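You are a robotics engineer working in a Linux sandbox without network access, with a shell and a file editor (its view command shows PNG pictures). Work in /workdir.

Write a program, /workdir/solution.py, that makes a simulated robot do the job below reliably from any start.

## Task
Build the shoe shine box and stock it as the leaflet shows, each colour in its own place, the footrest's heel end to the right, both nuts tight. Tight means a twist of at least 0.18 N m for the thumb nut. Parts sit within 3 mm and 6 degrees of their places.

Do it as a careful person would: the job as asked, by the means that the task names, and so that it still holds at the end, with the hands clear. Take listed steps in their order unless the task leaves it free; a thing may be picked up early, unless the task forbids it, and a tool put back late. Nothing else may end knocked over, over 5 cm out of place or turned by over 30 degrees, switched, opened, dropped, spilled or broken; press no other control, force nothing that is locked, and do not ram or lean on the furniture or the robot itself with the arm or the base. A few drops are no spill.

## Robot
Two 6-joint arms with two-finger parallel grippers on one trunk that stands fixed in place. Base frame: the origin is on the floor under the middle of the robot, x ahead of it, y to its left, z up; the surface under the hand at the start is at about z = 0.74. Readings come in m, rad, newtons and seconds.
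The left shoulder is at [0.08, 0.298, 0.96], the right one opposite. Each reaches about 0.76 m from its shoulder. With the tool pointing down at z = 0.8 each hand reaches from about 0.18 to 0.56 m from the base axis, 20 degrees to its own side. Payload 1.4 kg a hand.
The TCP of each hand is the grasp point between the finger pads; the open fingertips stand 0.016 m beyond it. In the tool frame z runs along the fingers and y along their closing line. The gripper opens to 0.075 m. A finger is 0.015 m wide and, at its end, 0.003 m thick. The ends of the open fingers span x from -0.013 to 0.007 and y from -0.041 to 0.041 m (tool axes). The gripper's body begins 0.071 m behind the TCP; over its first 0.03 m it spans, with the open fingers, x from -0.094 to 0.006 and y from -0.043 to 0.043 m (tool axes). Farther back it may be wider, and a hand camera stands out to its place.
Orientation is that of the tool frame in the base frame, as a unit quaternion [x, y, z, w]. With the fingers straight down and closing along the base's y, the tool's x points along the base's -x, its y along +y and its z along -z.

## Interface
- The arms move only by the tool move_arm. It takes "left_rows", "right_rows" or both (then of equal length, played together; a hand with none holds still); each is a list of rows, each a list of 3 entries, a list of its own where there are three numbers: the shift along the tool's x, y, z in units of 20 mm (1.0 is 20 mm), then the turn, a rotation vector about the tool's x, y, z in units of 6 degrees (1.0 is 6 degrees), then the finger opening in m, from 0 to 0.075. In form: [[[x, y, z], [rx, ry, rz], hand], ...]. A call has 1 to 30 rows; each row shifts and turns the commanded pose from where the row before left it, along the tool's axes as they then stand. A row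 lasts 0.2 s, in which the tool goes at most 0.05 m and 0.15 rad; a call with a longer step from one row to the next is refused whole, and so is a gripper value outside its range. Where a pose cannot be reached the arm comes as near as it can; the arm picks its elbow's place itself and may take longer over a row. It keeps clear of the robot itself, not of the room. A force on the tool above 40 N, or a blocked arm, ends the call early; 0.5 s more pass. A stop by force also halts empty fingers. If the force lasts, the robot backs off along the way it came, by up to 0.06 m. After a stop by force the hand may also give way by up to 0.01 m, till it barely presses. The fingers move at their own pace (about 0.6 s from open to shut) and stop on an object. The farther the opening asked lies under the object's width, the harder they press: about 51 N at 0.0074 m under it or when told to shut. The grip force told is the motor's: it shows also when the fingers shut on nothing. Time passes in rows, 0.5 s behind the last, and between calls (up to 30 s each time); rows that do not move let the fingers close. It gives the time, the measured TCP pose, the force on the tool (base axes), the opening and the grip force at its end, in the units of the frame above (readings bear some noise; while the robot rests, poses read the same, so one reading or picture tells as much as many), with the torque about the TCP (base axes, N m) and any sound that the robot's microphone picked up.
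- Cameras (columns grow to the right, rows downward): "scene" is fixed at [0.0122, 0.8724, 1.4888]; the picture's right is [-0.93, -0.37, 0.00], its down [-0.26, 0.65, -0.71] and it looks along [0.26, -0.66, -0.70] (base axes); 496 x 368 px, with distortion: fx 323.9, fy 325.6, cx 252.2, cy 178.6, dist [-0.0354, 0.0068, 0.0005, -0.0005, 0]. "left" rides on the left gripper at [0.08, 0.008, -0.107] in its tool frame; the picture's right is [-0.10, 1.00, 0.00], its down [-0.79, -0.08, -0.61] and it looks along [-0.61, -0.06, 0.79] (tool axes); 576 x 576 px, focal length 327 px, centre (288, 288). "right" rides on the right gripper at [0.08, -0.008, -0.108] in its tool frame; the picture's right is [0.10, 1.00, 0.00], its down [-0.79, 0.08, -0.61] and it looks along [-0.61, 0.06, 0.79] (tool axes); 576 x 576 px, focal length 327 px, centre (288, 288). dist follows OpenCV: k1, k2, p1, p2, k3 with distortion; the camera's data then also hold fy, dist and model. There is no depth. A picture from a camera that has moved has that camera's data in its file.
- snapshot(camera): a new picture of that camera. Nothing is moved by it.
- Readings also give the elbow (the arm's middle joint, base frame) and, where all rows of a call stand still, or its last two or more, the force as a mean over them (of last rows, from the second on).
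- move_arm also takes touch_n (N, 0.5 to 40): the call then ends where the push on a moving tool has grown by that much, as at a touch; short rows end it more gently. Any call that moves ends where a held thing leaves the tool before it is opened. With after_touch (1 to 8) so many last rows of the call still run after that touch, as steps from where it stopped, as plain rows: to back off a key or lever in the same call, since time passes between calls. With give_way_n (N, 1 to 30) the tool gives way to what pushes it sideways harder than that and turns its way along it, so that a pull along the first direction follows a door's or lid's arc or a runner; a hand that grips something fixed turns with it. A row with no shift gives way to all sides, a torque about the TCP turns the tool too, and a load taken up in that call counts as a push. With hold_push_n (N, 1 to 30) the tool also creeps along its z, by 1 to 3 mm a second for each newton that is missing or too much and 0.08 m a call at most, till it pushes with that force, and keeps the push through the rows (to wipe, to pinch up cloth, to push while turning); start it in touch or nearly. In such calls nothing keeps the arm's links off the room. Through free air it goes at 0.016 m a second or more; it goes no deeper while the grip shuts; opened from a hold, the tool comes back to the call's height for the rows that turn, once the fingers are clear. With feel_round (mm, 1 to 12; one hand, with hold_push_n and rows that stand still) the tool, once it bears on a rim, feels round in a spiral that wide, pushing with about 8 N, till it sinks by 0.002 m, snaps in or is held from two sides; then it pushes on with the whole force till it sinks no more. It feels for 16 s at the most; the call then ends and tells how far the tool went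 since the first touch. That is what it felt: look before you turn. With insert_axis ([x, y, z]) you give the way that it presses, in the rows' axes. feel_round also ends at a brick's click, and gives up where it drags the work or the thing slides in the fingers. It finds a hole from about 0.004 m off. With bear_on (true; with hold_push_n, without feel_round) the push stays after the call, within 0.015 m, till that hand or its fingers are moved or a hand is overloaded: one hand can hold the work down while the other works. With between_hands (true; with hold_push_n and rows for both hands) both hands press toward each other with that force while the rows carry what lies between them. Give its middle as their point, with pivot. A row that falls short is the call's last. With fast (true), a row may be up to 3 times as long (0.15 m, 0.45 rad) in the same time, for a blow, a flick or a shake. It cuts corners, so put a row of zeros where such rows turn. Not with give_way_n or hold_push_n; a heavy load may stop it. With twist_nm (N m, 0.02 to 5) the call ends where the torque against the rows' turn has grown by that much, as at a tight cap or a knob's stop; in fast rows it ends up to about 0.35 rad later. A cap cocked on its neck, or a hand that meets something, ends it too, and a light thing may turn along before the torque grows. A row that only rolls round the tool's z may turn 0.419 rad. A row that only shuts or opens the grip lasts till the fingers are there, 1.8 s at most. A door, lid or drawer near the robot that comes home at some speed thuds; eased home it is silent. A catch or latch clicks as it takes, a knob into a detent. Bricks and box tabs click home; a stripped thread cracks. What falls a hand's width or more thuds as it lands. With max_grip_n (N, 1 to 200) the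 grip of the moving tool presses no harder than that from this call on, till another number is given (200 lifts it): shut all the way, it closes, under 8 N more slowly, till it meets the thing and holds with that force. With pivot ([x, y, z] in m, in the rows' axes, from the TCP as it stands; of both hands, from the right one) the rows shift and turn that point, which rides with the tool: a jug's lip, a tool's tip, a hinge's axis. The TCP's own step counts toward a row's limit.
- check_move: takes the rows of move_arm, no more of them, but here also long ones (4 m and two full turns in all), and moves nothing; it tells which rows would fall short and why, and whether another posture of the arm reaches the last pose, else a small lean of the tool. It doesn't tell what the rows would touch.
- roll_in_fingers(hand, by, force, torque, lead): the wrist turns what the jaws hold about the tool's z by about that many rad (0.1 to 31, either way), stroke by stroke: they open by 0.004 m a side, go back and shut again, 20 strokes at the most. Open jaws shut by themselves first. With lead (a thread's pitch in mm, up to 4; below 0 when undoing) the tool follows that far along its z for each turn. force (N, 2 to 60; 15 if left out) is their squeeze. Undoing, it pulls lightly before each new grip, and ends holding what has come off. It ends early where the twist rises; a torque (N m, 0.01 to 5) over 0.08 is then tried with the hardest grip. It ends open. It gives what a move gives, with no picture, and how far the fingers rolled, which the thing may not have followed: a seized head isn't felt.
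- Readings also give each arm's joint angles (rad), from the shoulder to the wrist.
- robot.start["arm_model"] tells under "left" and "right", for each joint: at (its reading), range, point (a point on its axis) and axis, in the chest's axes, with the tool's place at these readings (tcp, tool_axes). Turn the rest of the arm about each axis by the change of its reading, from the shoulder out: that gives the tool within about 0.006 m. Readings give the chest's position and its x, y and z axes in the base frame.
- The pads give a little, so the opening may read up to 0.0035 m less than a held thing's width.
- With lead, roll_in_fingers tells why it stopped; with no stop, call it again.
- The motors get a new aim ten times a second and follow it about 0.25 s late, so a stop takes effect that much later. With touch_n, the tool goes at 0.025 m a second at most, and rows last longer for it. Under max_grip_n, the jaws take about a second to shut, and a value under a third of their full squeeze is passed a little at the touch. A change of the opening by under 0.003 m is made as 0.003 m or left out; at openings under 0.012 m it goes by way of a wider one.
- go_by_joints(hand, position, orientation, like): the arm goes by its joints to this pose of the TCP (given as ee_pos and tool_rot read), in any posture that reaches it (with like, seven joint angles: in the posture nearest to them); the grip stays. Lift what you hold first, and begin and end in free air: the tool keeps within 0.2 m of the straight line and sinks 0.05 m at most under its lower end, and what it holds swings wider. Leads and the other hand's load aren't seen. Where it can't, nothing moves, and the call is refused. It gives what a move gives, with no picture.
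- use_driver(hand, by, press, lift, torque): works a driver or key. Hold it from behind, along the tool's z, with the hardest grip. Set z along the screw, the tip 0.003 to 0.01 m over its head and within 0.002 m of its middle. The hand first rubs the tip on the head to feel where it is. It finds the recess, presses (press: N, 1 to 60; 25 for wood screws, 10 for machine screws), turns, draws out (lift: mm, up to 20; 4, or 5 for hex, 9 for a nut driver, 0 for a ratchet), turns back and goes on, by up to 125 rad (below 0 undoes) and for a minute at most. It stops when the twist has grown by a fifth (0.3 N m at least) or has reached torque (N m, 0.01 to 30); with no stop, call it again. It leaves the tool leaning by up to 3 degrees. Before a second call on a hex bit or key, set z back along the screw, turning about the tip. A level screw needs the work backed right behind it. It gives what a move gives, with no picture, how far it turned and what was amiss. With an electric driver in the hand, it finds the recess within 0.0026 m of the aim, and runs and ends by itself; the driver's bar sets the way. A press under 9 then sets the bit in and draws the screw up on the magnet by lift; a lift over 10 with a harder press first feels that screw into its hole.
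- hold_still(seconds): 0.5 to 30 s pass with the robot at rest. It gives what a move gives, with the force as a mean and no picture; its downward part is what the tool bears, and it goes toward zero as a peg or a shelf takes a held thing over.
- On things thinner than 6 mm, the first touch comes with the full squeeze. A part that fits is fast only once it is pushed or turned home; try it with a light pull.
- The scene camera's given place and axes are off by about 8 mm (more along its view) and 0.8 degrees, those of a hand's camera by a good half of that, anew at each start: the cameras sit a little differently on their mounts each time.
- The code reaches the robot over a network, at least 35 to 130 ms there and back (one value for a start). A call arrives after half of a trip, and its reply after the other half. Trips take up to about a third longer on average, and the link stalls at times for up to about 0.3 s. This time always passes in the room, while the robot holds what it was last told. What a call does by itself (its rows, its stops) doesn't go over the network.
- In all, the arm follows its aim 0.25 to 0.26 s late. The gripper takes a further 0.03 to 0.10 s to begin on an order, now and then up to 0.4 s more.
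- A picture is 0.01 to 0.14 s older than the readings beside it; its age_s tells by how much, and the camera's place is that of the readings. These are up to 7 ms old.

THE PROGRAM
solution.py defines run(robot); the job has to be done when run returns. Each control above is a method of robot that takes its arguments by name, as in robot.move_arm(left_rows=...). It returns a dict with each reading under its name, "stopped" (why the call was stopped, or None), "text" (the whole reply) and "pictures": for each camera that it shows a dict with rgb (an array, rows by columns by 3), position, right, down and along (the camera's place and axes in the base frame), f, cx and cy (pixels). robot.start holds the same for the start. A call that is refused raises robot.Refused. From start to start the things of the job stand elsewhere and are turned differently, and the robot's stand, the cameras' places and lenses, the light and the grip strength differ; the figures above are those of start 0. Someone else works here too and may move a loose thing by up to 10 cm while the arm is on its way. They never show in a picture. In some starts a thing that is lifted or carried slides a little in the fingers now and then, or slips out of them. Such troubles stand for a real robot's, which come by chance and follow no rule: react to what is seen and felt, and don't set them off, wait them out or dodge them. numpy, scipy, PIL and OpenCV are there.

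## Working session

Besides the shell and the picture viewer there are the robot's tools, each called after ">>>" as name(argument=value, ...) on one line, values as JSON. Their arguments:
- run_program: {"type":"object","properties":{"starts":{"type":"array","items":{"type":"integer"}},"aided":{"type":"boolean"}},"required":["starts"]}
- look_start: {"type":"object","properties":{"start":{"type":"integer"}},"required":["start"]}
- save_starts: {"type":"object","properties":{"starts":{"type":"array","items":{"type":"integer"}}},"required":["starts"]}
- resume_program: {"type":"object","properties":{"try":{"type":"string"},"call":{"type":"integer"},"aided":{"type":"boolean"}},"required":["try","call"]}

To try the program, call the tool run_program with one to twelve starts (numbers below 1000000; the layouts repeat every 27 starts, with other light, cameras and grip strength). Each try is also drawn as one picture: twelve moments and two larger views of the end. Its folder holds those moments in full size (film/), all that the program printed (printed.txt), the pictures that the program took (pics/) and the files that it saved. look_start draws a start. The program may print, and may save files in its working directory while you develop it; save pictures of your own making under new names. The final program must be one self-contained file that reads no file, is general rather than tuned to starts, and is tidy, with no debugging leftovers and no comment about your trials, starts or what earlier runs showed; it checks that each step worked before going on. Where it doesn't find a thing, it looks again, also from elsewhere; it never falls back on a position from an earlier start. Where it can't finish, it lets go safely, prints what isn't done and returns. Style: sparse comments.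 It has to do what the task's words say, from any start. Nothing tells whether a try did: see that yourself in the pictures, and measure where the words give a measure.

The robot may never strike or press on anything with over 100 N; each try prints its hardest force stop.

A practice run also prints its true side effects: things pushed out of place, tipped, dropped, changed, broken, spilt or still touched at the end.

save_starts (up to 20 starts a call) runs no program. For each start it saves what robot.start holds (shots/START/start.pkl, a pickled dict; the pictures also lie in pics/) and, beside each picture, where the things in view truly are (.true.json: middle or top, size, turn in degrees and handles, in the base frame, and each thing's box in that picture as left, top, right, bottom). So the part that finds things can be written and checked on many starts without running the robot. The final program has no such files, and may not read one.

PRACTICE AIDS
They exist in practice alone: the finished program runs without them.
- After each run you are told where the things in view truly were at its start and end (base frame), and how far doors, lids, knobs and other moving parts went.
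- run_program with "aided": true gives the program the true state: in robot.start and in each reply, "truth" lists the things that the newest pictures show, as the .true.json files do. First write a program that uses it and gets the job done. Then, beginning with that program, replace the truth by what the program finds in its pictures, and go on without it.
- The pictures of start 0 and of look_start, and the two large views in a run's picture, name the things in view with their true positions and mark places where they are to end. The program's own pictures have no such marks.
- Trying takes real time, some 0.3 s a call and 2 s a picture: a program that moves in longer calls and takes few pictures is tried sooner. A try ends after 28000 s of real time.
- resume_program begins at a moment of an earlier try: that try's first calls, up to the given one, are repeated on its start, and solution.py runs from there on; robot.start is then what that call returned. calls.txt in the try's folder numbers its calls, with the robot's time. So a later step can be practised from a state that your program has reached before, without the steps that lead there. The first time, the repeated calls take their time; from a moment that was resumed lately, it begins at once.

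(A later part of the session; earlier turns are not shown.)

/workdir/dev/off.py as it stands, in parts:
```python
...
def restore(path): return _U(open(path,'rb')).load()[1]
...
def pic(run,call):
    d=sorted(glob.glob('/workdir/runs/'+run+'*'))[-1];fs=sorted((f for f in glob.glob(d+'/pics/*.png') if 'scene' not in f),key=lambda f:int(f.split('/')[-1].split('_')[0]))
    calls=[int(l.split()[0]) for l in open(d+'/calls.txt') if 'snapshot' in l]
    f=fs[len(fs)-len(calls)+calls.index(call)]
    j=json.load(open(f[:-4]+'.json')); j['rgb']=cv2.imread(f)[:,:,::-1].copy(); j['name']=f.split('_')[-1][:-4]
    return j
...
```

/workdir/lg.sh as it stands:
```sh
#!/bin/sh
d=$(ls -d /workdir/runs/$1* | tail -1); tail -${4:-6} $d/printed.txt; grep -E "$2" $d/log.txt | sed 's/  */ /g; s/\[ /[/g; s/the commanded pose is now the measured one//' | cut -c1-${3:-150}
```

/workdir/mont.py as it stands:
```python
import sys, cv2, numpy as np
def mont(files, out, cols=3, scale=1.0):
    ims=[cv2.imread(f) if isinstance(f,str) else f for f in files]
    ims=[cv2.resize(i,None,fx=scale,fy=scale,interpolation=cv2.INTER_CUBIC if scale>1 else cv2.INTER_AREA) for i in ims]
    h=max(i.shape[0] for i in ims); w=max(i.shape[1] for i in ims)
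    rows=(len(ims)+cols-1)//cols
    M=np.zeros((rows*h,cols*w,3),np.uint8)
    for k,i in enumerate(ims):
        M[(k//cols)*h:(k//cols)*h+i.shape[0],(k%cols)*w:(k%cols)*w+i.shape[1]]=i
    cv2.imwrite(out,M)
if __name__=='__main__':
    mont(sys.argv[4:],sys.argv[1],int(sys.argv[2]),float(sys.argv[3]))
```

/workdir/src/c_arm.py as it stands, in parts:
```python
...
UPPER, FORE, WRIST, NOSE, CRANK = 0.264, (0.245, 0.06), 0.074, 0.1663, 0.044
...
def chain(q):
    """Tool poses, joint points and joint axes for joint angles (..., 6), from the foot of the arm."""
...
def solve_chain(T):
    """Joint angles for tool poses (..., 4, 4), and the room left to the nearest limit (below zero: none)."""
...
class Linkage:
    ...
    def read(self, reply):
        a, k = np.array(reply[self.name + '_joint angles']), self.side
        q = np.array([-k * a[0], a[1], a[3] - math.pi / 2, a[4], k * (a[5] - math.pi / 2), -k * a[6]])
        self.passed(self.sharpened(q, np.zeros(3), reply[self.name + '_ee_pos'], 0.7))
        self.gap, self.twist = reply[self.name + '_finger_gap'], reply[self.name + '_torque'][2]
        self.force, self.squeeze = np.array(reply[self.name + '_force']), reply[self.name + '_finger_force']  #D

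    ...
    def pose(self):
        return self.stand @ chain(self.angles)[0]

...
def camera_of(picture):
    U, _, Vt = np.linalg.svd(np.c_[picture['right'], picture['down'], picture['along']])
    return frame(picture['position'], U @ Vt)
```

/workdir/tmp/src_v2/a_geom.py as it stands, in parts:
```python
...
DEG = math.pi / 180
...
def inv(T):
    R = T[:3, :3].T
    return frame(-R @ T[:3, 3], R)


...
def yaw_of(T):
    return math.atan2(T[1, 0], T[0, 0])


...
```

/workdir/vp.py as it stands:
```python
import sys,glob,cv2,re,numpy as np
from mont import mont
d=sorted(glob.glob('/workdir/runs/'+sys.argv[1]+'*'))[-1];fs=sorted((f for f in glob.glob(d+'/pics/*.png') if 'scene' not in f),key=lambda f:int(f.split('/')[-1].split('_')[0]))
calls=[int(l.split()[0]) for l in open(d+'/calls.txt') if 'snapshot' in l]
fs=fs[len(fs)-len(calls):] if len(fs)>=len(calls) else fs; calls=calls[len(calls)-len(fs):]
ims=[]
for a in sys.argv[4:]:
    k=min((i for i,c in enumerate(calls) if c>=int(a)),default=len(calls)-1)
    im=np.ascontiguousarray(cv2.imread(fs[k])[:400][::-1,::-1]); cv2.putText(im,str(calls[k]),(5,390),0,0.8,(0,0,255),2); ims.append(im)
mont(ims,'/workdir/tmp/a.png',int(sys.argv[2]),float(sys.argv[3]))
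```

```bash
cd /workdir; ./lg.sh 020_start18 "PLAN|TROUBLE|FAIL|REFIT|RESULT|INSPECT|TIGHT|said" 150 1 | sed -n '121,220p' | grep -v "out of reach"
```

```text
[881] INSPECT natural brush 0.77 [0.1 -0.3 -0.3 11.7 -3.8 -7.9]
[881] INSPECT blue carton 0.81 [0.5 -0.4 -0.3 -1.8 -1.5 6.4]
[881] INSPECT green carton 0.86 [-0.5 -0.9 -0.3 -0.4 -4.8 4.1]
[881] INSPECT black jar 0.75 [-0.2 -1. 0.1 -32.7 -2.8 0. ]
[881] INSPECT brown jar 0.66 [-1.1 -1.7 0.2 -32.6 7.3 0. ]
[881] INSPECT oxblood jar 0.70 [0.2 -1. -0. -11.8 -4.2 0. ]
[881] INSPECT neutral jar 0.85 [0.5 0.8 0.1 6.4 -26.1 0. ]
[881] INSPECT natural dauber 0.83 [-0.5 -0.7 -0. 0.1 -1.4 0. ]
[881] INSPECT black dauber 0.76 [0.2 0.5 -0. 1.3 2.9 -0. ]
[881] PLAN upright 1.4 left [-5.4 0. 85.9] 42.0 (0, 0) False False
[884] TROUBLE upright the upright is not where it was
[937] TROUBLE upright the upright cannot be reached
[961] PLAN upright 1.2 left [-5.4 0. 85.9] 42.0 (0, 0) False False
[965] TROUBLE upright the upright is not where it was
[975] TROUBLE upright the upright cannot be reached
[985] TROUBLE upright the upright cannot be reached
[995] TROUBLE upright the upright cannot be reached
[1005] TROUBLE upright the upright cannot be reached
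[1015] TROUBLE upright the upright cannot be reached
[1025] TROUBLE upright the upright cannot be reached
[1035] TROUBLE upright the upright cannot be reached
[1045] TROUBLE upright the upright cannot be reached
[1055] TROUBLE upright the upright cannot be reached
[1057] FAIL 15 Lost('the upright could not be done')
```

```bash
cd /workdir; ls runs/020_start18 runs/020_start18/film; ./lg.sh 020_start18 "^\[(36[7-9]|37[0-9]|38[0-3])\]" 200 1; sed -n '372,384p' runs/020_start18/calls.txt | cut -c1-200
```

```text
runs/020_start18:
box.pk
calls.txt
fail.pk
film
film.png
insp.pk
log.txt
pics
printed.txt
s1.pk
s10.pk
s11.pk
s12.pk
s13.pk
s14.pk
s15.pk
s2.pk
s3.pk
s4.pk
s5.pk
s6.pk
s7.pk
s8.pk
s9.pk
seek1005.pk
seek1015.pk
seek1025.pk
seek1035.pk
seek1045.pk
seek1055.pk
seek517.pk
seek894.pk
seek907.pk
seek921.pk
seek937.pk
seek948.pk
seek961.pk
seek975.pk
seek985.pk
seek995.pk
solution.py

runs/020_start18/film:
00_0s.png
01_59s.png
02_116s.png
03_196s.png
04_303s.png
05_420s.png
06_650s.png
07_853s.png
08_1059s.png
09_1303s.png
10_1537s.png
11_1859s.png
failed ['the upright could not be done'] 2897s
[367] track right box q 0.94 n 304 s 2 [0. 0.6 0.1 1.3 0. -1. ]
[367] track right long divider q 0.87 n 158 s 1 [-0. 0.5 0.3 6.1 -23.3 -1. ]
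[367] RESULT long divider [0.1 -0.4 -0. -6.8 -13.3 1.6]
[367] saved s1 1127s cpu 66s
[367] PLAN short divider 1.7 left [28. -0. 31.] 0.0 (5, 0) False False
[370] track left parts tray q 0.65 n 37 s 15 [-0.9 -1.2 -0.7 -1.5 3.1 -4.2]
[370] track left short divider q 0.76 n 126 s 13 [-10.7 3.4 0.4 -65.3 -42.4 -9.9]
[371] at grasp short divider [3.7 2.4 4.7 3.9 -9. 1.9]
[372] again [4. 2.5 3.5 5.8 -12.5 2.2]
[373] gripped 4.2 60.0 [4. 2.8 3.6 7. -12.6 1.5]
[375] track left short divider q 0.79 n 68 s 9 [1.3 0.4 3.9 -9.1 51.7 -7.6]
[375] in hand [-0.1 0.5 -0.4 15.1 63.2 -0.2]
[376] said move_arm left hand out of reach, approached as far as the arm can: row 6 (row 6: joint 4 at its end (1 is at the shoulder); short by 0.021 m and 0.07 rad)
[377] track left box q 0.88 n 310 s 6 [-5. -0.5 0.3 -0.3 0.2 0.9]
[377] track left parts tray q 0.38 n 74 s 44 [0.5 3.1 -0.2 4.3 -0.8 5. ]
[377] track left short divider q 0.80 n 68 s 1 [-1. 0.6 1.5 -0.3 0.3 -0.5]
[378] said move_arm left hand out of reach, approached as far as the arm can: row 1 (row 1: joint 4 at its end (1 is at the shoulder); short by 0.043 m and 0.052 rad)
[380] track left box q 0.91 n 389 s 6 [4.6 0.1 0.6 -1.3 -1.2 1.9]
[380] track left parts tray q 0.33 n 82 s 19 [-2. 0.3 -0.3 -0.7 4.2 2.4]
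[380] track left short divider q 0.77 n 68 s 0 [-0.5 0.3 0.6 -0. 0.2 0.1]
[380] low [-378.8 35.2 178.2 -35.7 -22.1 -472.2]
[380] inch [-378.2 20.2 -20.3] 147.2 [158. -1853. -494.2]
[381] said move_arm left hand out of reach, approached as far as the arm can: row 1 (row 1: joint 4 at its end (1 is at the shoulder); short by 0.021 m and 0.017 rad)
[382] said move_arm left hand out of reach, approached as far as the arm can: row 4 (row 4: joint 4 at its end (1 is at the shoulder); short by 0.004 m and 0.017 rad)
[382] inch [-391.6 30.7 -20.8] 151.1 [249.6 -1904.9 -487.7]
[383] said move_arm left hand out of reach, approached as far as the arm can: row 1 (row 1: joint 4 at its end (1 is at the shoulder); short by 0.041 m and 0.052 rad)
372 631.1 s move_arm
373 632.0 s move_arm
374 634.0 s move_arm
375 634.0 s snapshot
376 637.9 s move_arm
377 637.9 s snapshot
378 639.7 s move_arm
379 641.5 s move_arm
380 641.5 s snapshot
381 643.4 s move_arm
382 644.7 s move_arm
383 645.5 s move_arm
384 647.1 s move_arm
```

```bash
cd /workdir; cat src/c_arm.py
```

```text
# ---------------------------------------------------------------- arm geometry

UPPER, FORE, WRIST, NOSE, CRANK = 0.264, (0.245, 0.06), 0.074, 0.1663, 0.044
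LIMIT = np.array([[-1.7, -1.536, -1.536, -1.536, -1.536, -2.059], [1.7, 2.059, 1.483, 1.536, 1.536, 2.059]])
FLANGE = np.array([[0, 0, 1], [0, 1, 0], [-1, 0, 0.0]])
DOWN = np.diag([-1.0, 1.0, -1.0])


def about(axis, angles):
    i, j = (axis + 1) % 3, (axis + 2) % 3
    R = np.zeros(np.shape(angles) + (3, 3))
    R[..., axis, axis] = 1
    R[..., i, i] = R[..., j, j] = np.cos(angles)
    R[..., j, i] = np.sin(angles)
    R[..., i, j] = -R[..., j, i]
    return R


def chain(q):
    """Tool poses, joint points and joint axes for joint angles (..., 6), from the foot of the arm."""
    R1 = about(2, q[..., 0])
    R2, R3, R4 = (R1 @ about(1, q[..., 1:k].sum(-1)) for k in (2, 3, 4))
    R5 = R4 @ about(2, q[..., 4])
    R6 = R5 @ about(0, q[..., 5])
    shoulder = 0.02 * R1[..., 0]
    elbow = shoulder + UPPER * R2[..., 2]
    wrist = elbow + FORE[0] * R3[..., 0] + FORE[1] * R3[..., 2]
    knuckle = wrist + WRIST * R4[..., 0]
    T = np.zeros(q.shape[:-1] + (4, 4))
    T[..., :3, :3], T[..., :3, 3], T[..., 3, 3] = R6 @ FLANGE, knuckle + NOSE * R6[..., 0] - CRANK * R6[..., 2], 1
    points = np.stack([0 * shoulder, shoulder, elbow, wrist, knuckle, knuckle], -2)
    axes = np.stack([R1[..., 2], R1[..., 1], R1[..., 1], R1[..., 1], R4[..., 2], R5[..., 0]], -2)
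    return T, points, axes


def solve_chain(T):
    """Joint angles for tool poses (..., 4, 4), and the room left to the nearest limit (below zero: none)."""
    R, a = T[..., :3, :3], T[..., :3, 2]
    k = T[..., :3, 3] - NOSE * a - CRANK * R[..., 0]
    q1 = np.arctan2(k[..., 1], k[..., 0])
    c, s = np.cos(q1), np.sin(q1)
    q5 = np.arcsin(np.clip(c * a[..., 1] - s * a[..., 0], -1, 1))
    dip = wrap(np.arctan2(-a[..., 2], c * a[..., 0] + s * a[..., 1]) - 1) + 1
    x, z = np.hypot(k[..., 0], k[..., 1]) - 0.02 - WRIST * np.cos(dip), k[..., 2] + WRIST * np.sin(dip)
    fore = math.hypot(*FORE)
    bend = (x * x + z * z - UPPER ** 2 - fore ** 2) / (2 * UPPER * fore)
    angle = np.arccos(np.clip(bend, -1, 1))
    q2 = np.arctan2(x, z) - np.arctan2(fore * np.sin(angle), UPPER + fore * np.cos(angle))
    q3 = angle - math.atan2(*FORE)
    rest = np.swapaxes(about(2, q1) @ about(1, dip) @ about(2, q5), -1, -2) @ R
    q = np.stack([q1, q2, q3, dip - q2 - q3, q5, np.arctan2(rest[..., 2, 1], rest[..., 1, 1])], -1)
    room = np.minimum(q - LIMIT[0], LIMIT[1] - q).min(-1)
    return q, np.minimum(room, np.where(bend < 1, angle - 0.2, 0.8 - bend))


def gravity(T, points, axes):
    """Rough torques that the arm's own weight puts on its joints."""
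    hand = T[..., :3, 3] - 0.1 * T[..., :3, 2] - CRANK * T[..., :3, 0]
    mid = (points[..., 1:3, :] + points[..., 2:4, :]) / 2
    torque = np.zeros(points.shape[:-1])
    for at, mass, last in ((mid[..., 0, :], 1.3, 2), (mid[..., 1, :], 1.0, 3), (points[..., 4, :], 0.7, 4), (hand, 0.8, 6)):
        lever = at[..., None, :] - points[..., :last, :]
        torque[..., :last] += 9.81 * mass * cross(axes[..., :last, :], lever)[..., 2] * -1
    return torque


def moved_to(point, origin):
    """Turns a nudge about origin into the same nudge about point."""
    M = np.eye(6)
    M[:3, 3:] = -skew(point - origin)
    return M


class Linkage:
    """One arm's readings, and the errors that lie between them and where the hand truly is."""

    OFFSET, JITTER, SLACK, SAG, FOOT, MOUNT = (slice(a, b) for a, b in zip((0, 6, 12, 18, 24, 30), range(6, 37, 6)))
    USUAL = MM * np.array([0] * 12 + [-2.8, -0.8, -0.2, -0.5, -1.2, -1.3] + [0, 0.6, 0, 6, 14, 0]
                          + [0, 0, 0, 2, -14, 0] + [0] * 6)
    SPREAD = MM * np.array([30] * 6 + [0.8, 0.7, 0.7, 0.9, 1.1, 1.3] + [1.5, 1, 1, 1, 1, 1] + [0, 1, 1.5, 5, 8, 0]
                           + [7, 7, 7, 7, 7, 0] + [5, 5, 5, 11, 11, 11])

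    def __init__(self, name, start):
        self.name, self.side = name, 1 if name == 'left' else -1
        self.foot = frame(np.round(start['chest position'], 3) + (0.06, 0.3 * self.side, 0))
        self.errors, self.slack, self.q = self.USUAL.copy(), np.zeros(6), None
        self.read(start)
        self.mount = inv(self.foot @ chain(self.q)[0]) @ camera_of(start['pictures'][name])

    def read(self, reply):
        a, k = np.array(reply[self.name + '_joint angles']), self.side
        q = np.array([-k * a[0], a[1], a[3] - math.pi / 2, a[4], k * (a[5] - math.pi / 2), -k * a[6]])
        self.passed(self.sharpened(q, np.zeros(3), reply[self.name + '_ee_pos'], 0.7))
        self.gap, self.twist = reply[self.name + '_finger_gap'], reply[self.name + '_torque'][2]
        self.force, self.squeeze = np.array(reply[self.name + '_force']), reply[self.name + '_finger_force']  #D

    def passed(self, q):
        if self.q is not None:
            self.slack = np.clip(self.slack + (q - self.q) / np.maximum(-self.errors[self.SLACK], 1.5 * MM), -1, 1)
        self.q = q

    def sharpened(self, q, point, position, trust):
        """Joint angles made finer by the position read for a point of the hand."""
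        T, points, axes = chain(q)
        at = apply(T, point)
        J = cross(axes, at - points).T
        return q + J.T @ np.linalg.solve(J @ J.T + (0.15 / trust) ** 2 * np.eye(3), position - self.foot[:3, 3] - at)

    def bent(self, q, slack):
        e = self.errors
        return e[self.OFFSET] + e[self.JITTER] + e[self.SLACK] * slack + e[self.SAG] * gravity(*chain(q))

    @property
    def stand(self):
        return nudged(self.foot, self.errors[self.FOOT])

    @property
    def lens(self):
        return nudged(self.mount, self.errors[self.MOUNT])

    @property
    def angles(self):
        return self.q + self.bent(self.q, self.slack)

    @property
    def pose(self):
        return self.stand @ chain(self.angles)[0]

    def nudge(self, d):
        self.errors += d

    def rates(self, point):
        """How a thing riding on the hand at this point moves with the joints."""
        stand, (_, points, axes) = self.stand, chain(self.angles)
        axes = axes @ stand[:3, :3].T
        return np.vstack([cross(axes, point - apply(stand, points)).T, axes.T])

    def sway(self, point, size, camera=False):
        """How it moves with the unknowns."""
        stand, T, J, torque = self.stand, self.pose, self.rates(point), gravity(*chain(self.angles))
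        mount = moved_to(point, apply(T, self.lens[:3, 3])) @ np.kron(np.eye(2), T[:3, :3])
        A = np.zeros((6, size))
        A[:, self.span] = np.hstack([J, J, J * self.slack, J * torque, moved_to(point, stand[:3, 3]), mount * camera])
        return A


def camera_of(picture):
    U, _, Vt = np.linalg.svd(np.c_[picture['right'], picture['down'], picture['along']])
    return frame(picture['position'], U @ Vt)
```

```bash
cd /workdir; export OMP_NUM_THREADS=1 OPENBLAS_NUM_THREADS=1; cat > tmp/t.py <<'E'
exec(open('dev/off.py').read())
job=restore('runs/020_start18/s1.pk')
for c in (370,375,377,380):
    j=pic('020_start18',c); arm=job.left
    q,room=solve_chain(inv(arm.foot)@camera_of(j)@inv(arm.mount))
    print(c,q,room,(arm.foot@chain(q)[0])[:3,3], q[2]+math.atan2(*FORE))
print(arm.errors[:6]*1e3, arm.bias*1e3, arm.drag*1e3)
for p in job.parts: print(p.name,p.pose[:3,3]*1e3,yaw_of(p.pose)/DEG)
print(job.box.pose[:3,3], yaw_of(job.box.pose)/DEG)
E
python3 tmp/t.py; python3 vp.py 020_start18 3 0.6 370 375 377 380 ; head -c 600 runs/020_start18/pics/$(ls runs/020_start18/pics | grep json | sed -n 50p)
```

```text
370 [ 0.14  1.06 -0.71  1.34 -0.08  0.26] 0.19377212124571863 [0.48 0.36 0.83] 0.6241510989201839
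375 [ 0.18  0.97 -0.53  1.23 -0.14  0.3 ] 0.3097590111751627 [0.48 0.36 0.82] 0.8006730182493246
377 [ 0.13  0.65 -0.5   1.52 -0.02  0.61] 0.01146332271136652 [0.42 0.37 0.96] 0.8283245225267893
380 [ 0.08  0.55 -0.36  1.47 -0.03  0.55] 0.0677267307204652 [0.41 0.35 0.96] 0.9756233011386963
[  -1.38   -6.17   20.51 -128.23   -7.81  -10.39] [-0.26 -0.37 -1.91  1.88  0.15  0.84] [ 6.24 14.65  5.    4.92  8.67  7.24]
footrest [429.45 237.03 753.75] -5.787956650003936
flask [ 553.73 -472.21  744.12] -1.7312365322062866
black brush [ 445.48 -381.04  744.15] -1.178623929266073
brown brush [ 444.19 -470.04  743.77] -1.092418721637732
natural brush [ 447.41 -293.35  744.56] -1.3173912453023222
blue carton [ 554.98 -383.17  743.92] -1.2506883764006804
green carton [ 556.36 -295.05  744.08] 178.94049493100823
black jar [ 354.73 -414.77  745.53] -3.4721255019794937
brown jar [ 358.32 -274.9   744.81] -3.4774516967921283
oxblood jar [ 354.75 -486.13  743.93] -3.470190424642915
neutral jar [ 357.15 -344.67  744.81] -3.471071027999151
upright [467.47 313.75 745.6 ] 84.15175761078085
nut [337.66 301.6  743.73] -3.4711306512845383
upright [603.84 382.59 743.88] -3.9530433012974466
nut [388.1  321.66 743.78] -3.4713307721279993
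long divider [409.58   7.25 748.97] 90.58883726804953
short divider [517.66 358.89 745.77] 174.2291503397984
short divider [368.1  374.16 745.7 ] -5.737954334004544
natural dauber [ 290.64 -276.5   743.67] -3.4739470701164414
black dauber [ 288.21 -428.28  746.46] -3.4703980860202366
[0.38 0.01 0.74] -89.50562500507434
{"position": [0.1656, 0.3044, 1.0045], "right": [-0.972, -0.1748, 0.1572], "down": [0.0927, 0.3296, 0.9396], "along": [-0.216, 0.9278, -0.3042], "f": 327.0, "cx": 288.0, "cy": 288.0, "age_s": 0.031}
```

View /workdir/runs/020_start18/film.png

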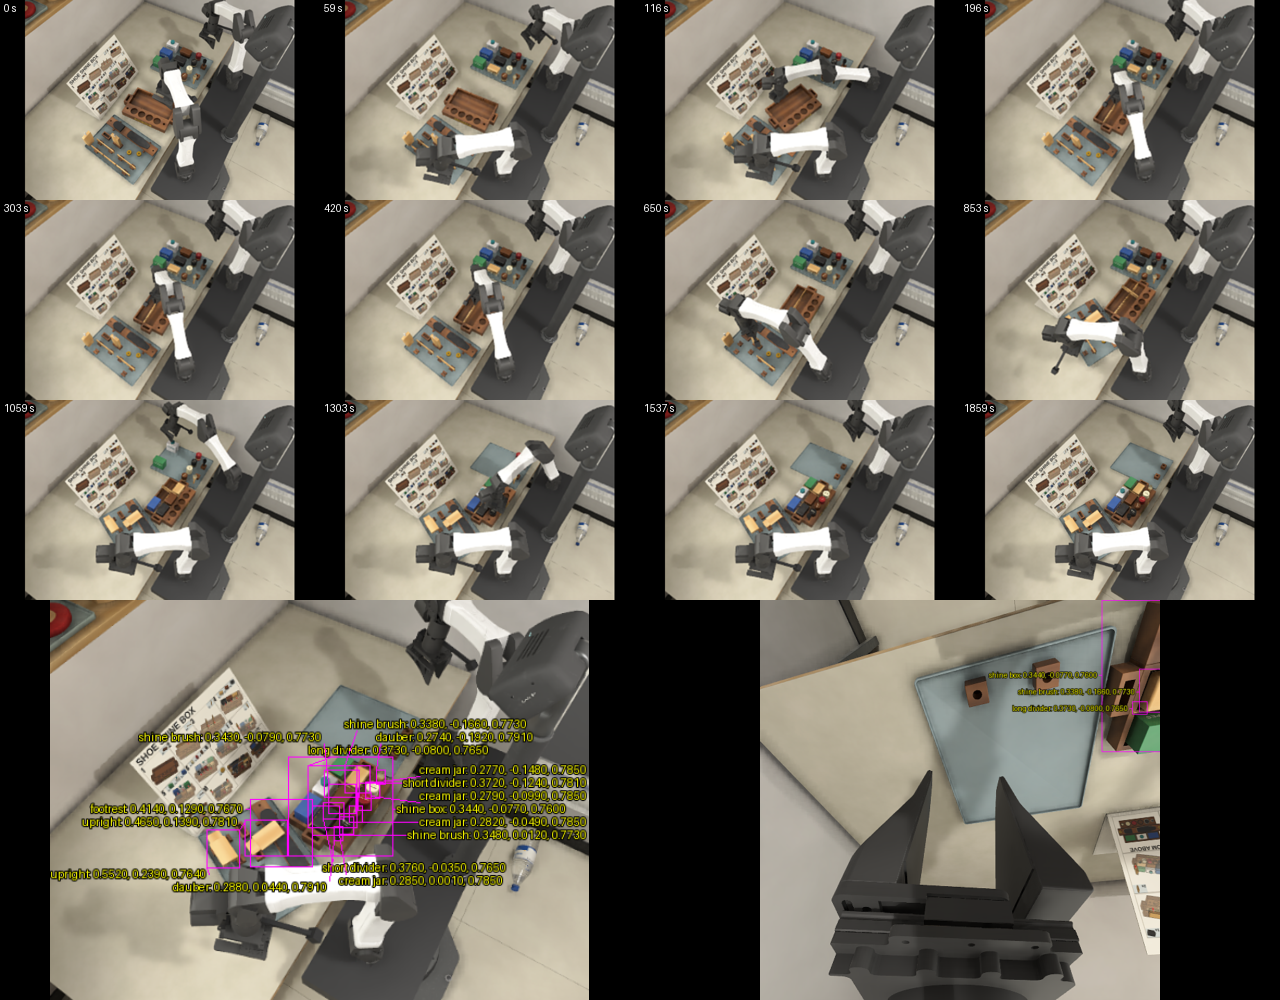

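```bash
cd /workdir; ./lg.sh 020_start18 "^\[(5[2-9]|6[0-9]|7[0-2])\]" 170 1 | grep -v tray; ./lg.sh 020_start18 "^\[(34[4-9]|35[0-9]|36[0-7])\]" 170 1 | grep -v -E "tray|inch"
```

```text
failed ['the upright could not be done'] 2897s
[52] track right box q 0.95 n 349 s 2 [1.2 -4.1 -0.6 -1.1 0.7 -14.5]
[52] box off [0. 0. 0. 0. 0. 0.]
[52] saved box 196s cpu 20s
[52] PLAN long divider 2.1 left [0. 0. 23.] 0.0 (0, 0) False False
[55] track left long divider q 0.80 n 156 s 6 [-2.9 8.4 1.1 44.4 -4.1 -8.5]
[56] at grasp long divider [-1.4 -1.4 -0. -2.2 5.1 0.3]
[57] gripped 4.2 60.1 [-0.4 -0.6 0.2 1.9 2.1 -1.8]
[59] track left long divider q 0.76 n 91 s 4 [-0.5 0.2 1.3 -3.2 30.1 -1. ]
[59] in hand [-0.7 0.3 -0.7 6.7 29.4 1.8]
[61] track left box q 0.92 n 398 s 9 [-3. -1. 0.3 3.2 -1.7 10.2]
[61] track left long divider q 0.76 n 94 s 2 [-0.1 0.5 0.5 3.3 2.9 -0.3]
[63] track left box q 0.93 n 365 s 3 [1.5 -1. -0.6 0.9 1.1 -7. ]
[63] track left long divider q 0.76 n 94 s 1 [-0.1 0.2 0.2 -0. 1.7 -0.1]
[63] low [-1.4 1.7 39.9 2.7 -6.7 4.2]
[63] inch [-3.6 -0.6 0.4] 8.9 [-9.7 -12.5 3.8]
[64] inch [-0.1 -0.2 0.3] 8.6 [-0. -0. 0.]
[65] tried [-0.8 -0.8 27.8 -17. -4.8 3. ] [-1. 1.4 -0.4]
[66] down [1.2 0.9 16.9 -3.5 -12.7 1.5] [-2.4 1.4 8. ]
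[67] down [0.8 1.4 16.4 7.6 -7.6 3.1] [-1.8 0.8 15.6]
[68] track left box q 0.92 n 315 s 12 [0.8 -0.2 -1.4 1.5 3.1 1.8]
[68] track left long divider q 0.83 n 94 s 11 [-0. 0.4 -0.6 -25.7 2.8 -4. ]
[68] seen [0.2 0.4 16.8 7. -34. -2.4]
[72] track left box q 0.91 n 384 s 36 [-2.6 1.4 0.2 1.5 3. 1.2]
[72] track left long divider q 0.86 n 203 s 2 [-0.2 -0.7 1.5 -25. 9.3 2.5]
[72] RESULT long divider [0.9 0.2 18.8 -2.5 -58.1 -0.3]
[72] PLAN long divider 2.1 left [0. 0. 23.] 0.0 (0, 0) False False
failed ['the upright could not be done'] 2897s
[344] track right box q 0.95 n 350 s 4 [0.5 0.7 -0.3 1.3 -0.8 -2.5]
[344] track right long divider q 0.77 n 186 s 5 [-0.8 1.2 2.1 34.7 10.1 -0.6]
[344] RESULT long divider [-4.5 1. 16.7 -6.6 78.3 0.7]
[344] PLAN long divider 2.1 right [0. 0. 23.] 0.0 (0, 0) False False
[346] track right box q 0.96 n 396 s 4 [0.1 -1.1 -0. -1.8 -0.2 -0.6]
[346] track right long divider q 0.78 n 200 s 1 [-0. 0.1 0.1 6.9 -0.7 0.2]
[347] at grasp long divider [-0.4 -0.4 2.9 3.1 -0.7 0.8]
[348] gripped 4.2 60.1 [0.1 0. 3.3 4.4 -2.1 0.8]
[350] track right long divider q 0.93 n 88 s 1 [-0.1 0.9 -0.7 22.7 0.8 -1.2]
[350] in hand [0.2 0.1 3.9 -0.4 -18.2 0.9]
[352] track right box q 0.95 n 396 s 4 [0.6 0.5 0.3 2.1 -1. 2.2]
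[352] track right long divider q 0.91 n 87 s 1 [-0.1 0.5 -0.5 6. -0.1 -0.7]
[354] track right box q 0.96 n 356 s 4 [-0.7 0.1 0.1 0.7 2. 0.8]
[354] track right long divider q 0.94 n 87 s 0 [-0. 0.3 -0.2 3.3 0.2 -0.5]
[354] low [-0.3 1.7 38.6 2.9 7.6 0. ]
[359] tried [-0. -0.3 28.9 -17.1 2.5 -1.9] [0.6 0.5 1.3]
[361] said move_arm the right tool went since the first touch: [0.0005, -0.0003, -0.0293] | stopped in row 3 (right hand): it sank and bears again, or is held from two si
[362] felt [0.3 -0.6 -0.3 -27.6 -21.1 2.5] [0.7 0.3 0.4]
[363] track right box q 0.92 n 250 s 2 [-0.8 0.3 -0.1 0.2 1.6 1.2]
[363] track right long divider q 0.90 n 88 s 1 [-0.1 -0.1 -0.1 3.5 2.3 0.6]
[363] seen [0.4 -0.2 0. -29.3 -16.8 2.9]
[367] track right box q 0.94 n 304 s 2 [0. 0.6 0.1 1.3 0. -1. ]
[367] track right long divider q 0.87 n 158 s 1 [-0. 0.5 0.3 6.1 -23.3 -1. ]
[367] RESULT long divider [0.1 -0.4 -0. -6.8 -13.3 1.6]
[367] saved s1 1127s cpu 66s
[367] PLAN short divider 1.7 left [28. -0. 31.] 0.0 (5, 0) False False
```

```bash
cd /workdir; python3 vp.py 020_start18 2 1.2 68 72 109 367; sed -n 1,99p src/b_parts.py; ./lg.sh 020_start18 "^\[(7[3-9]|[89][0-9]|10[0-9]|1[123][0-9])\] +(low|tried|felt|down|seen|said)" 170 1 
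```

```text
# ---------------------------------------------------------------- the kit

TABLE, TRAY = 0.74, 0.744
STUD = 137.8 * MM * EZ


def make_box():
    s = Shape('walnut', 4.0)
    for limits in ((-140, 140, -97, -28, 0, 40), (-140, 140, 88, 97, 0, 40), (-140, 140, -97, 97, 0, 9)):
        s.block(*limits, edges=False)
    for k, y in ((1, 97), (-1, -97)):
        s.line((-140, y, 40), (140, y, 40))
        s.line((-140, y, 0), (140, y, 0), weight=0.2)
        s.block(k * 131.1, k * 140, -97, 97, 0, 40, edges=False)
        s.block(k * 140, k * 166, -30.8, 30.8, 0, 40, edges=False)
        s.path([(k * x, y) for x, y in ((140, -97), (140, -30.8), (166, -30.8), (166, 30.8), (140, 30.8), (140, 97))], 40)
        s.rectangle(k * 146.9, k * 159.55, -20.35, 20.35, 40)
        s.path([(k * x, y) for x, y in (
            (0, -28), (41.6, -28), (41.6, -32), (47.4, -32), (47.4, -28), (131.1, -28), (131.1, 27.1), (135.1, 27.1),
            (135.1, 32.9), (131.1, 32.9), (131.1, 88), (47.4, 88), (47.4, 92), (41.6, 92), (41.6, 88), (0, 88))], 40)
        s.path([(0, -28), (k * 131.1, -28), (k * 131.1, 88), (0, 88)], 9, 0.2)
        for x, y in ((140, 97), (140, -97), (166, 30.8), (166, -30.8)):
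            s.line((k * x, y, 0), (k * x, y, 40), weight=0.7)
        for x, y in ((41.6, -28), (47.4, -28), (41.6, 88), (47.4, 88), (131.1, 27.1), (131.1, 32.9)):
            s.line((k * x, y, 9), (k * x, y, 40), weight=0.5)
        for x, r in ((25, 20.85), (75.1, 20.85), (119.15, 6.6)):
            s.ring(k * x, -63.1, 40, r)
    quarters = ([(x, y) for x in (30, 85, 115, 138) for y in (25, 70, 95)] + [(160, 15)],
                [(x, y) for x in (30, 90, 140) for y in (115, 135)] + [(x, y) for x in (165, 185) for y in (60, 100)] + [(190, 15)])
    s.probes = [np.array([(i * x, j * y, 22) for x, y in q for i in (1, -1) for j in (1, -1)]) * MM for q in quarters]
    return s.done()


def make_tray(half, holders):
    s = Shape('tray', 8.0)
    s.block(-173, 173, -half, half, 0, 3.7, edges=False)
    for k in (1, -1):
        s.block(-173, 173, k * half, k * (half - 3), 0, 11.7, edges=False)
        s.block(k * 173, k * 170, -half, half, 0, 11.7, edges=False)
        s.line((-161, k * half, 11.8), (161, k * half, 11.8))
        s.line((k * 173, 12 - half, 11.8), (k * 173, half - 12, 11.8))
    s.paint = None
    for x, y, length, width, height in holders:
        s.block(x - length / 2, x + length / 2, y - width / 2, y + width / 2, 4, 4 + height, edges=False)
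    return s.done()


PARTS_HOLDERS = ([(x, 99, 24, 23, 12) for x in (-100, 100)] + [(x, 55, 24, 24, 12) for x in (-115, -35, 35, 115)]
                 + [(x, 5, 54, 26, 16) for x in (30, 115)] + [(x, -75.5, 10, 70, 10) for x in (-110, 110)])
STOCK_HOLDERS = [(-139, y, 32, 32, 24) for y in (-50, 50)]


def make_leaflet():
    s = Shape(None, 12.0)
    up = np.array([math.sin(33 * DEG), 0, math.cos(33 * DEG)])
    corners = [EY * y + up * h for y, h in ((-210, 2), (210, 2), (210, 309), (-210, 309))]
    s.solid(corners + [(190, y, 0) for y in (-210, 210)])
    for a, b in zip(corners, corners[1:] + corners[:1]):
        s.line(a - EX, b - EX)
    for y in range(-202, 203, 101):
        s.line(EY * y + up * 8 - EX, EY * y + up * 276 - EX, weight=0.5)
    for h in (95, 186):
        s.line(EY * -202 + up * h - EX, EY * 202 + up * h - EX, weight=0.5)
    return s.done()


def make_divider(half, notches, notched_top):
    s = Shape('beech')
    t, height, mid = 2.5, 30.5, 15.2
    xs = [-half] + [x + k * 3 for x in notches for k in (-1, 1)] + [half]
    cut, whole = (height, 0) if notched_top else (0, height)
    s.block(-half, half, -t, t, *sorted((mid, whole)), edges=False)
    for a, b in zip(xs[::2], xs[1::2]):
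        s.block(a, b, -t, t, 0, height, edges=False)
        for y in (-t, t):
            s.line((a, y, cut), (b, y, cut), weight=0.6)
    for y in (-t, t):
        s.line((-half, y, whole), (half, y, whole), weight=0.6)
        for x in xs:
            s.line((x, y, cut), (x, y, whole if abs(x) == half else mid), weight=1.5)
        for x in notches:
            s.line((x - 3, y, mid), (x + 3, y, mid))
    for x, z in [(x, cut) for x in xs] + [(half, whole), (-half, whole)]:
        s.line((x, -t, z), (x, t, z), weight=2)
    return s.done()


def make_upright():
    s = Shape('beech')
    s.block(-8, 8, -25, 25, 29.3, 111.3, 1.3)
    s.block(-6, 6, -20, 20, 0, 30)
    s.paint, s.step = None, 1.5
    s.rod(0, 0, 111, 136.8, 2.95, ends=(0, 0), weight=0.8)
    s.ring(0, 0, STUD[2] / MM, 2, weight=1.3)
    return s.done()


failed ['the upright could not be done'] 2897s
[82] low [0.1 -3.2 37.2 1.8 -1. -2.3]
[87] tried [1.2 0.8 30.6 4.2 7. -2.1] [3.1 -1.8 2.1]
[89] said move_arm the left tool went since the first touch: [-0.0009, -0.0001, -0.011] | stopped in row 3 (left hand): it sank and bears again, or is held from two sides
[90] felt [4. 3.4 17.4 21.4 -57.8 -16.8] [-1.1 1. 0.5]
[91] down [5.4 3.6 18.4 11.3 -29.8 -7. ] [0.1 -0.2 7. ]
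[92] down [5.6 3.2 17.5 21.2 -22.6 -7.1] [-5.9 5.2 12.3]
[93] seen [5.1 2.3 18.4 20.2 -46. -9. ]
[98] low [-1.4 -0.6 33.5 4.2 -6.3 -3.2]
[102] tried [-0.8 -0.1 26. 1.1 -4.8 -2.1] [2.6 -2.7 -0.5]
[103] down [1. 1.2 18.4 6.9 -10.4 0.6] [-3.3 3.1 5.6]
[104] down [1.6 0.9 17.6 8.1 -10.1 -1.3] [-2.4 1.4 15.5]
[105] seen [1.8 0.9 18.6 8. -40.7 -0.1]
[120] low [1.7 -1.5 38.4 2.3 -5.3 -3.3]
[129] tried [0. -0.5 28.3 -4.8 6.7 1. ] [-0.7 0.7 2.3]
[131] said move_arm the left tool went since the first touch: [-0.0016, 0.0022, -0.0083] | stopped in row 3 (left hand): it sank and bears again, or is held from two side
[132] felt [-0.1 2.5 17.2 20.8 -52.2 -10. ] [-1.3 1.1 1.6]
[133] down [1. 1.2 18.1 1.9 -10.1 -4.5] [-1.3 0.5 6.3]
[134] down [0.5 1. 17.7 6.9 -5.4 -3.8] [-3. 2.4 13.4]
[135] seen [0.2 0.5 18.4 7.9 -26.9 -3.7]
```

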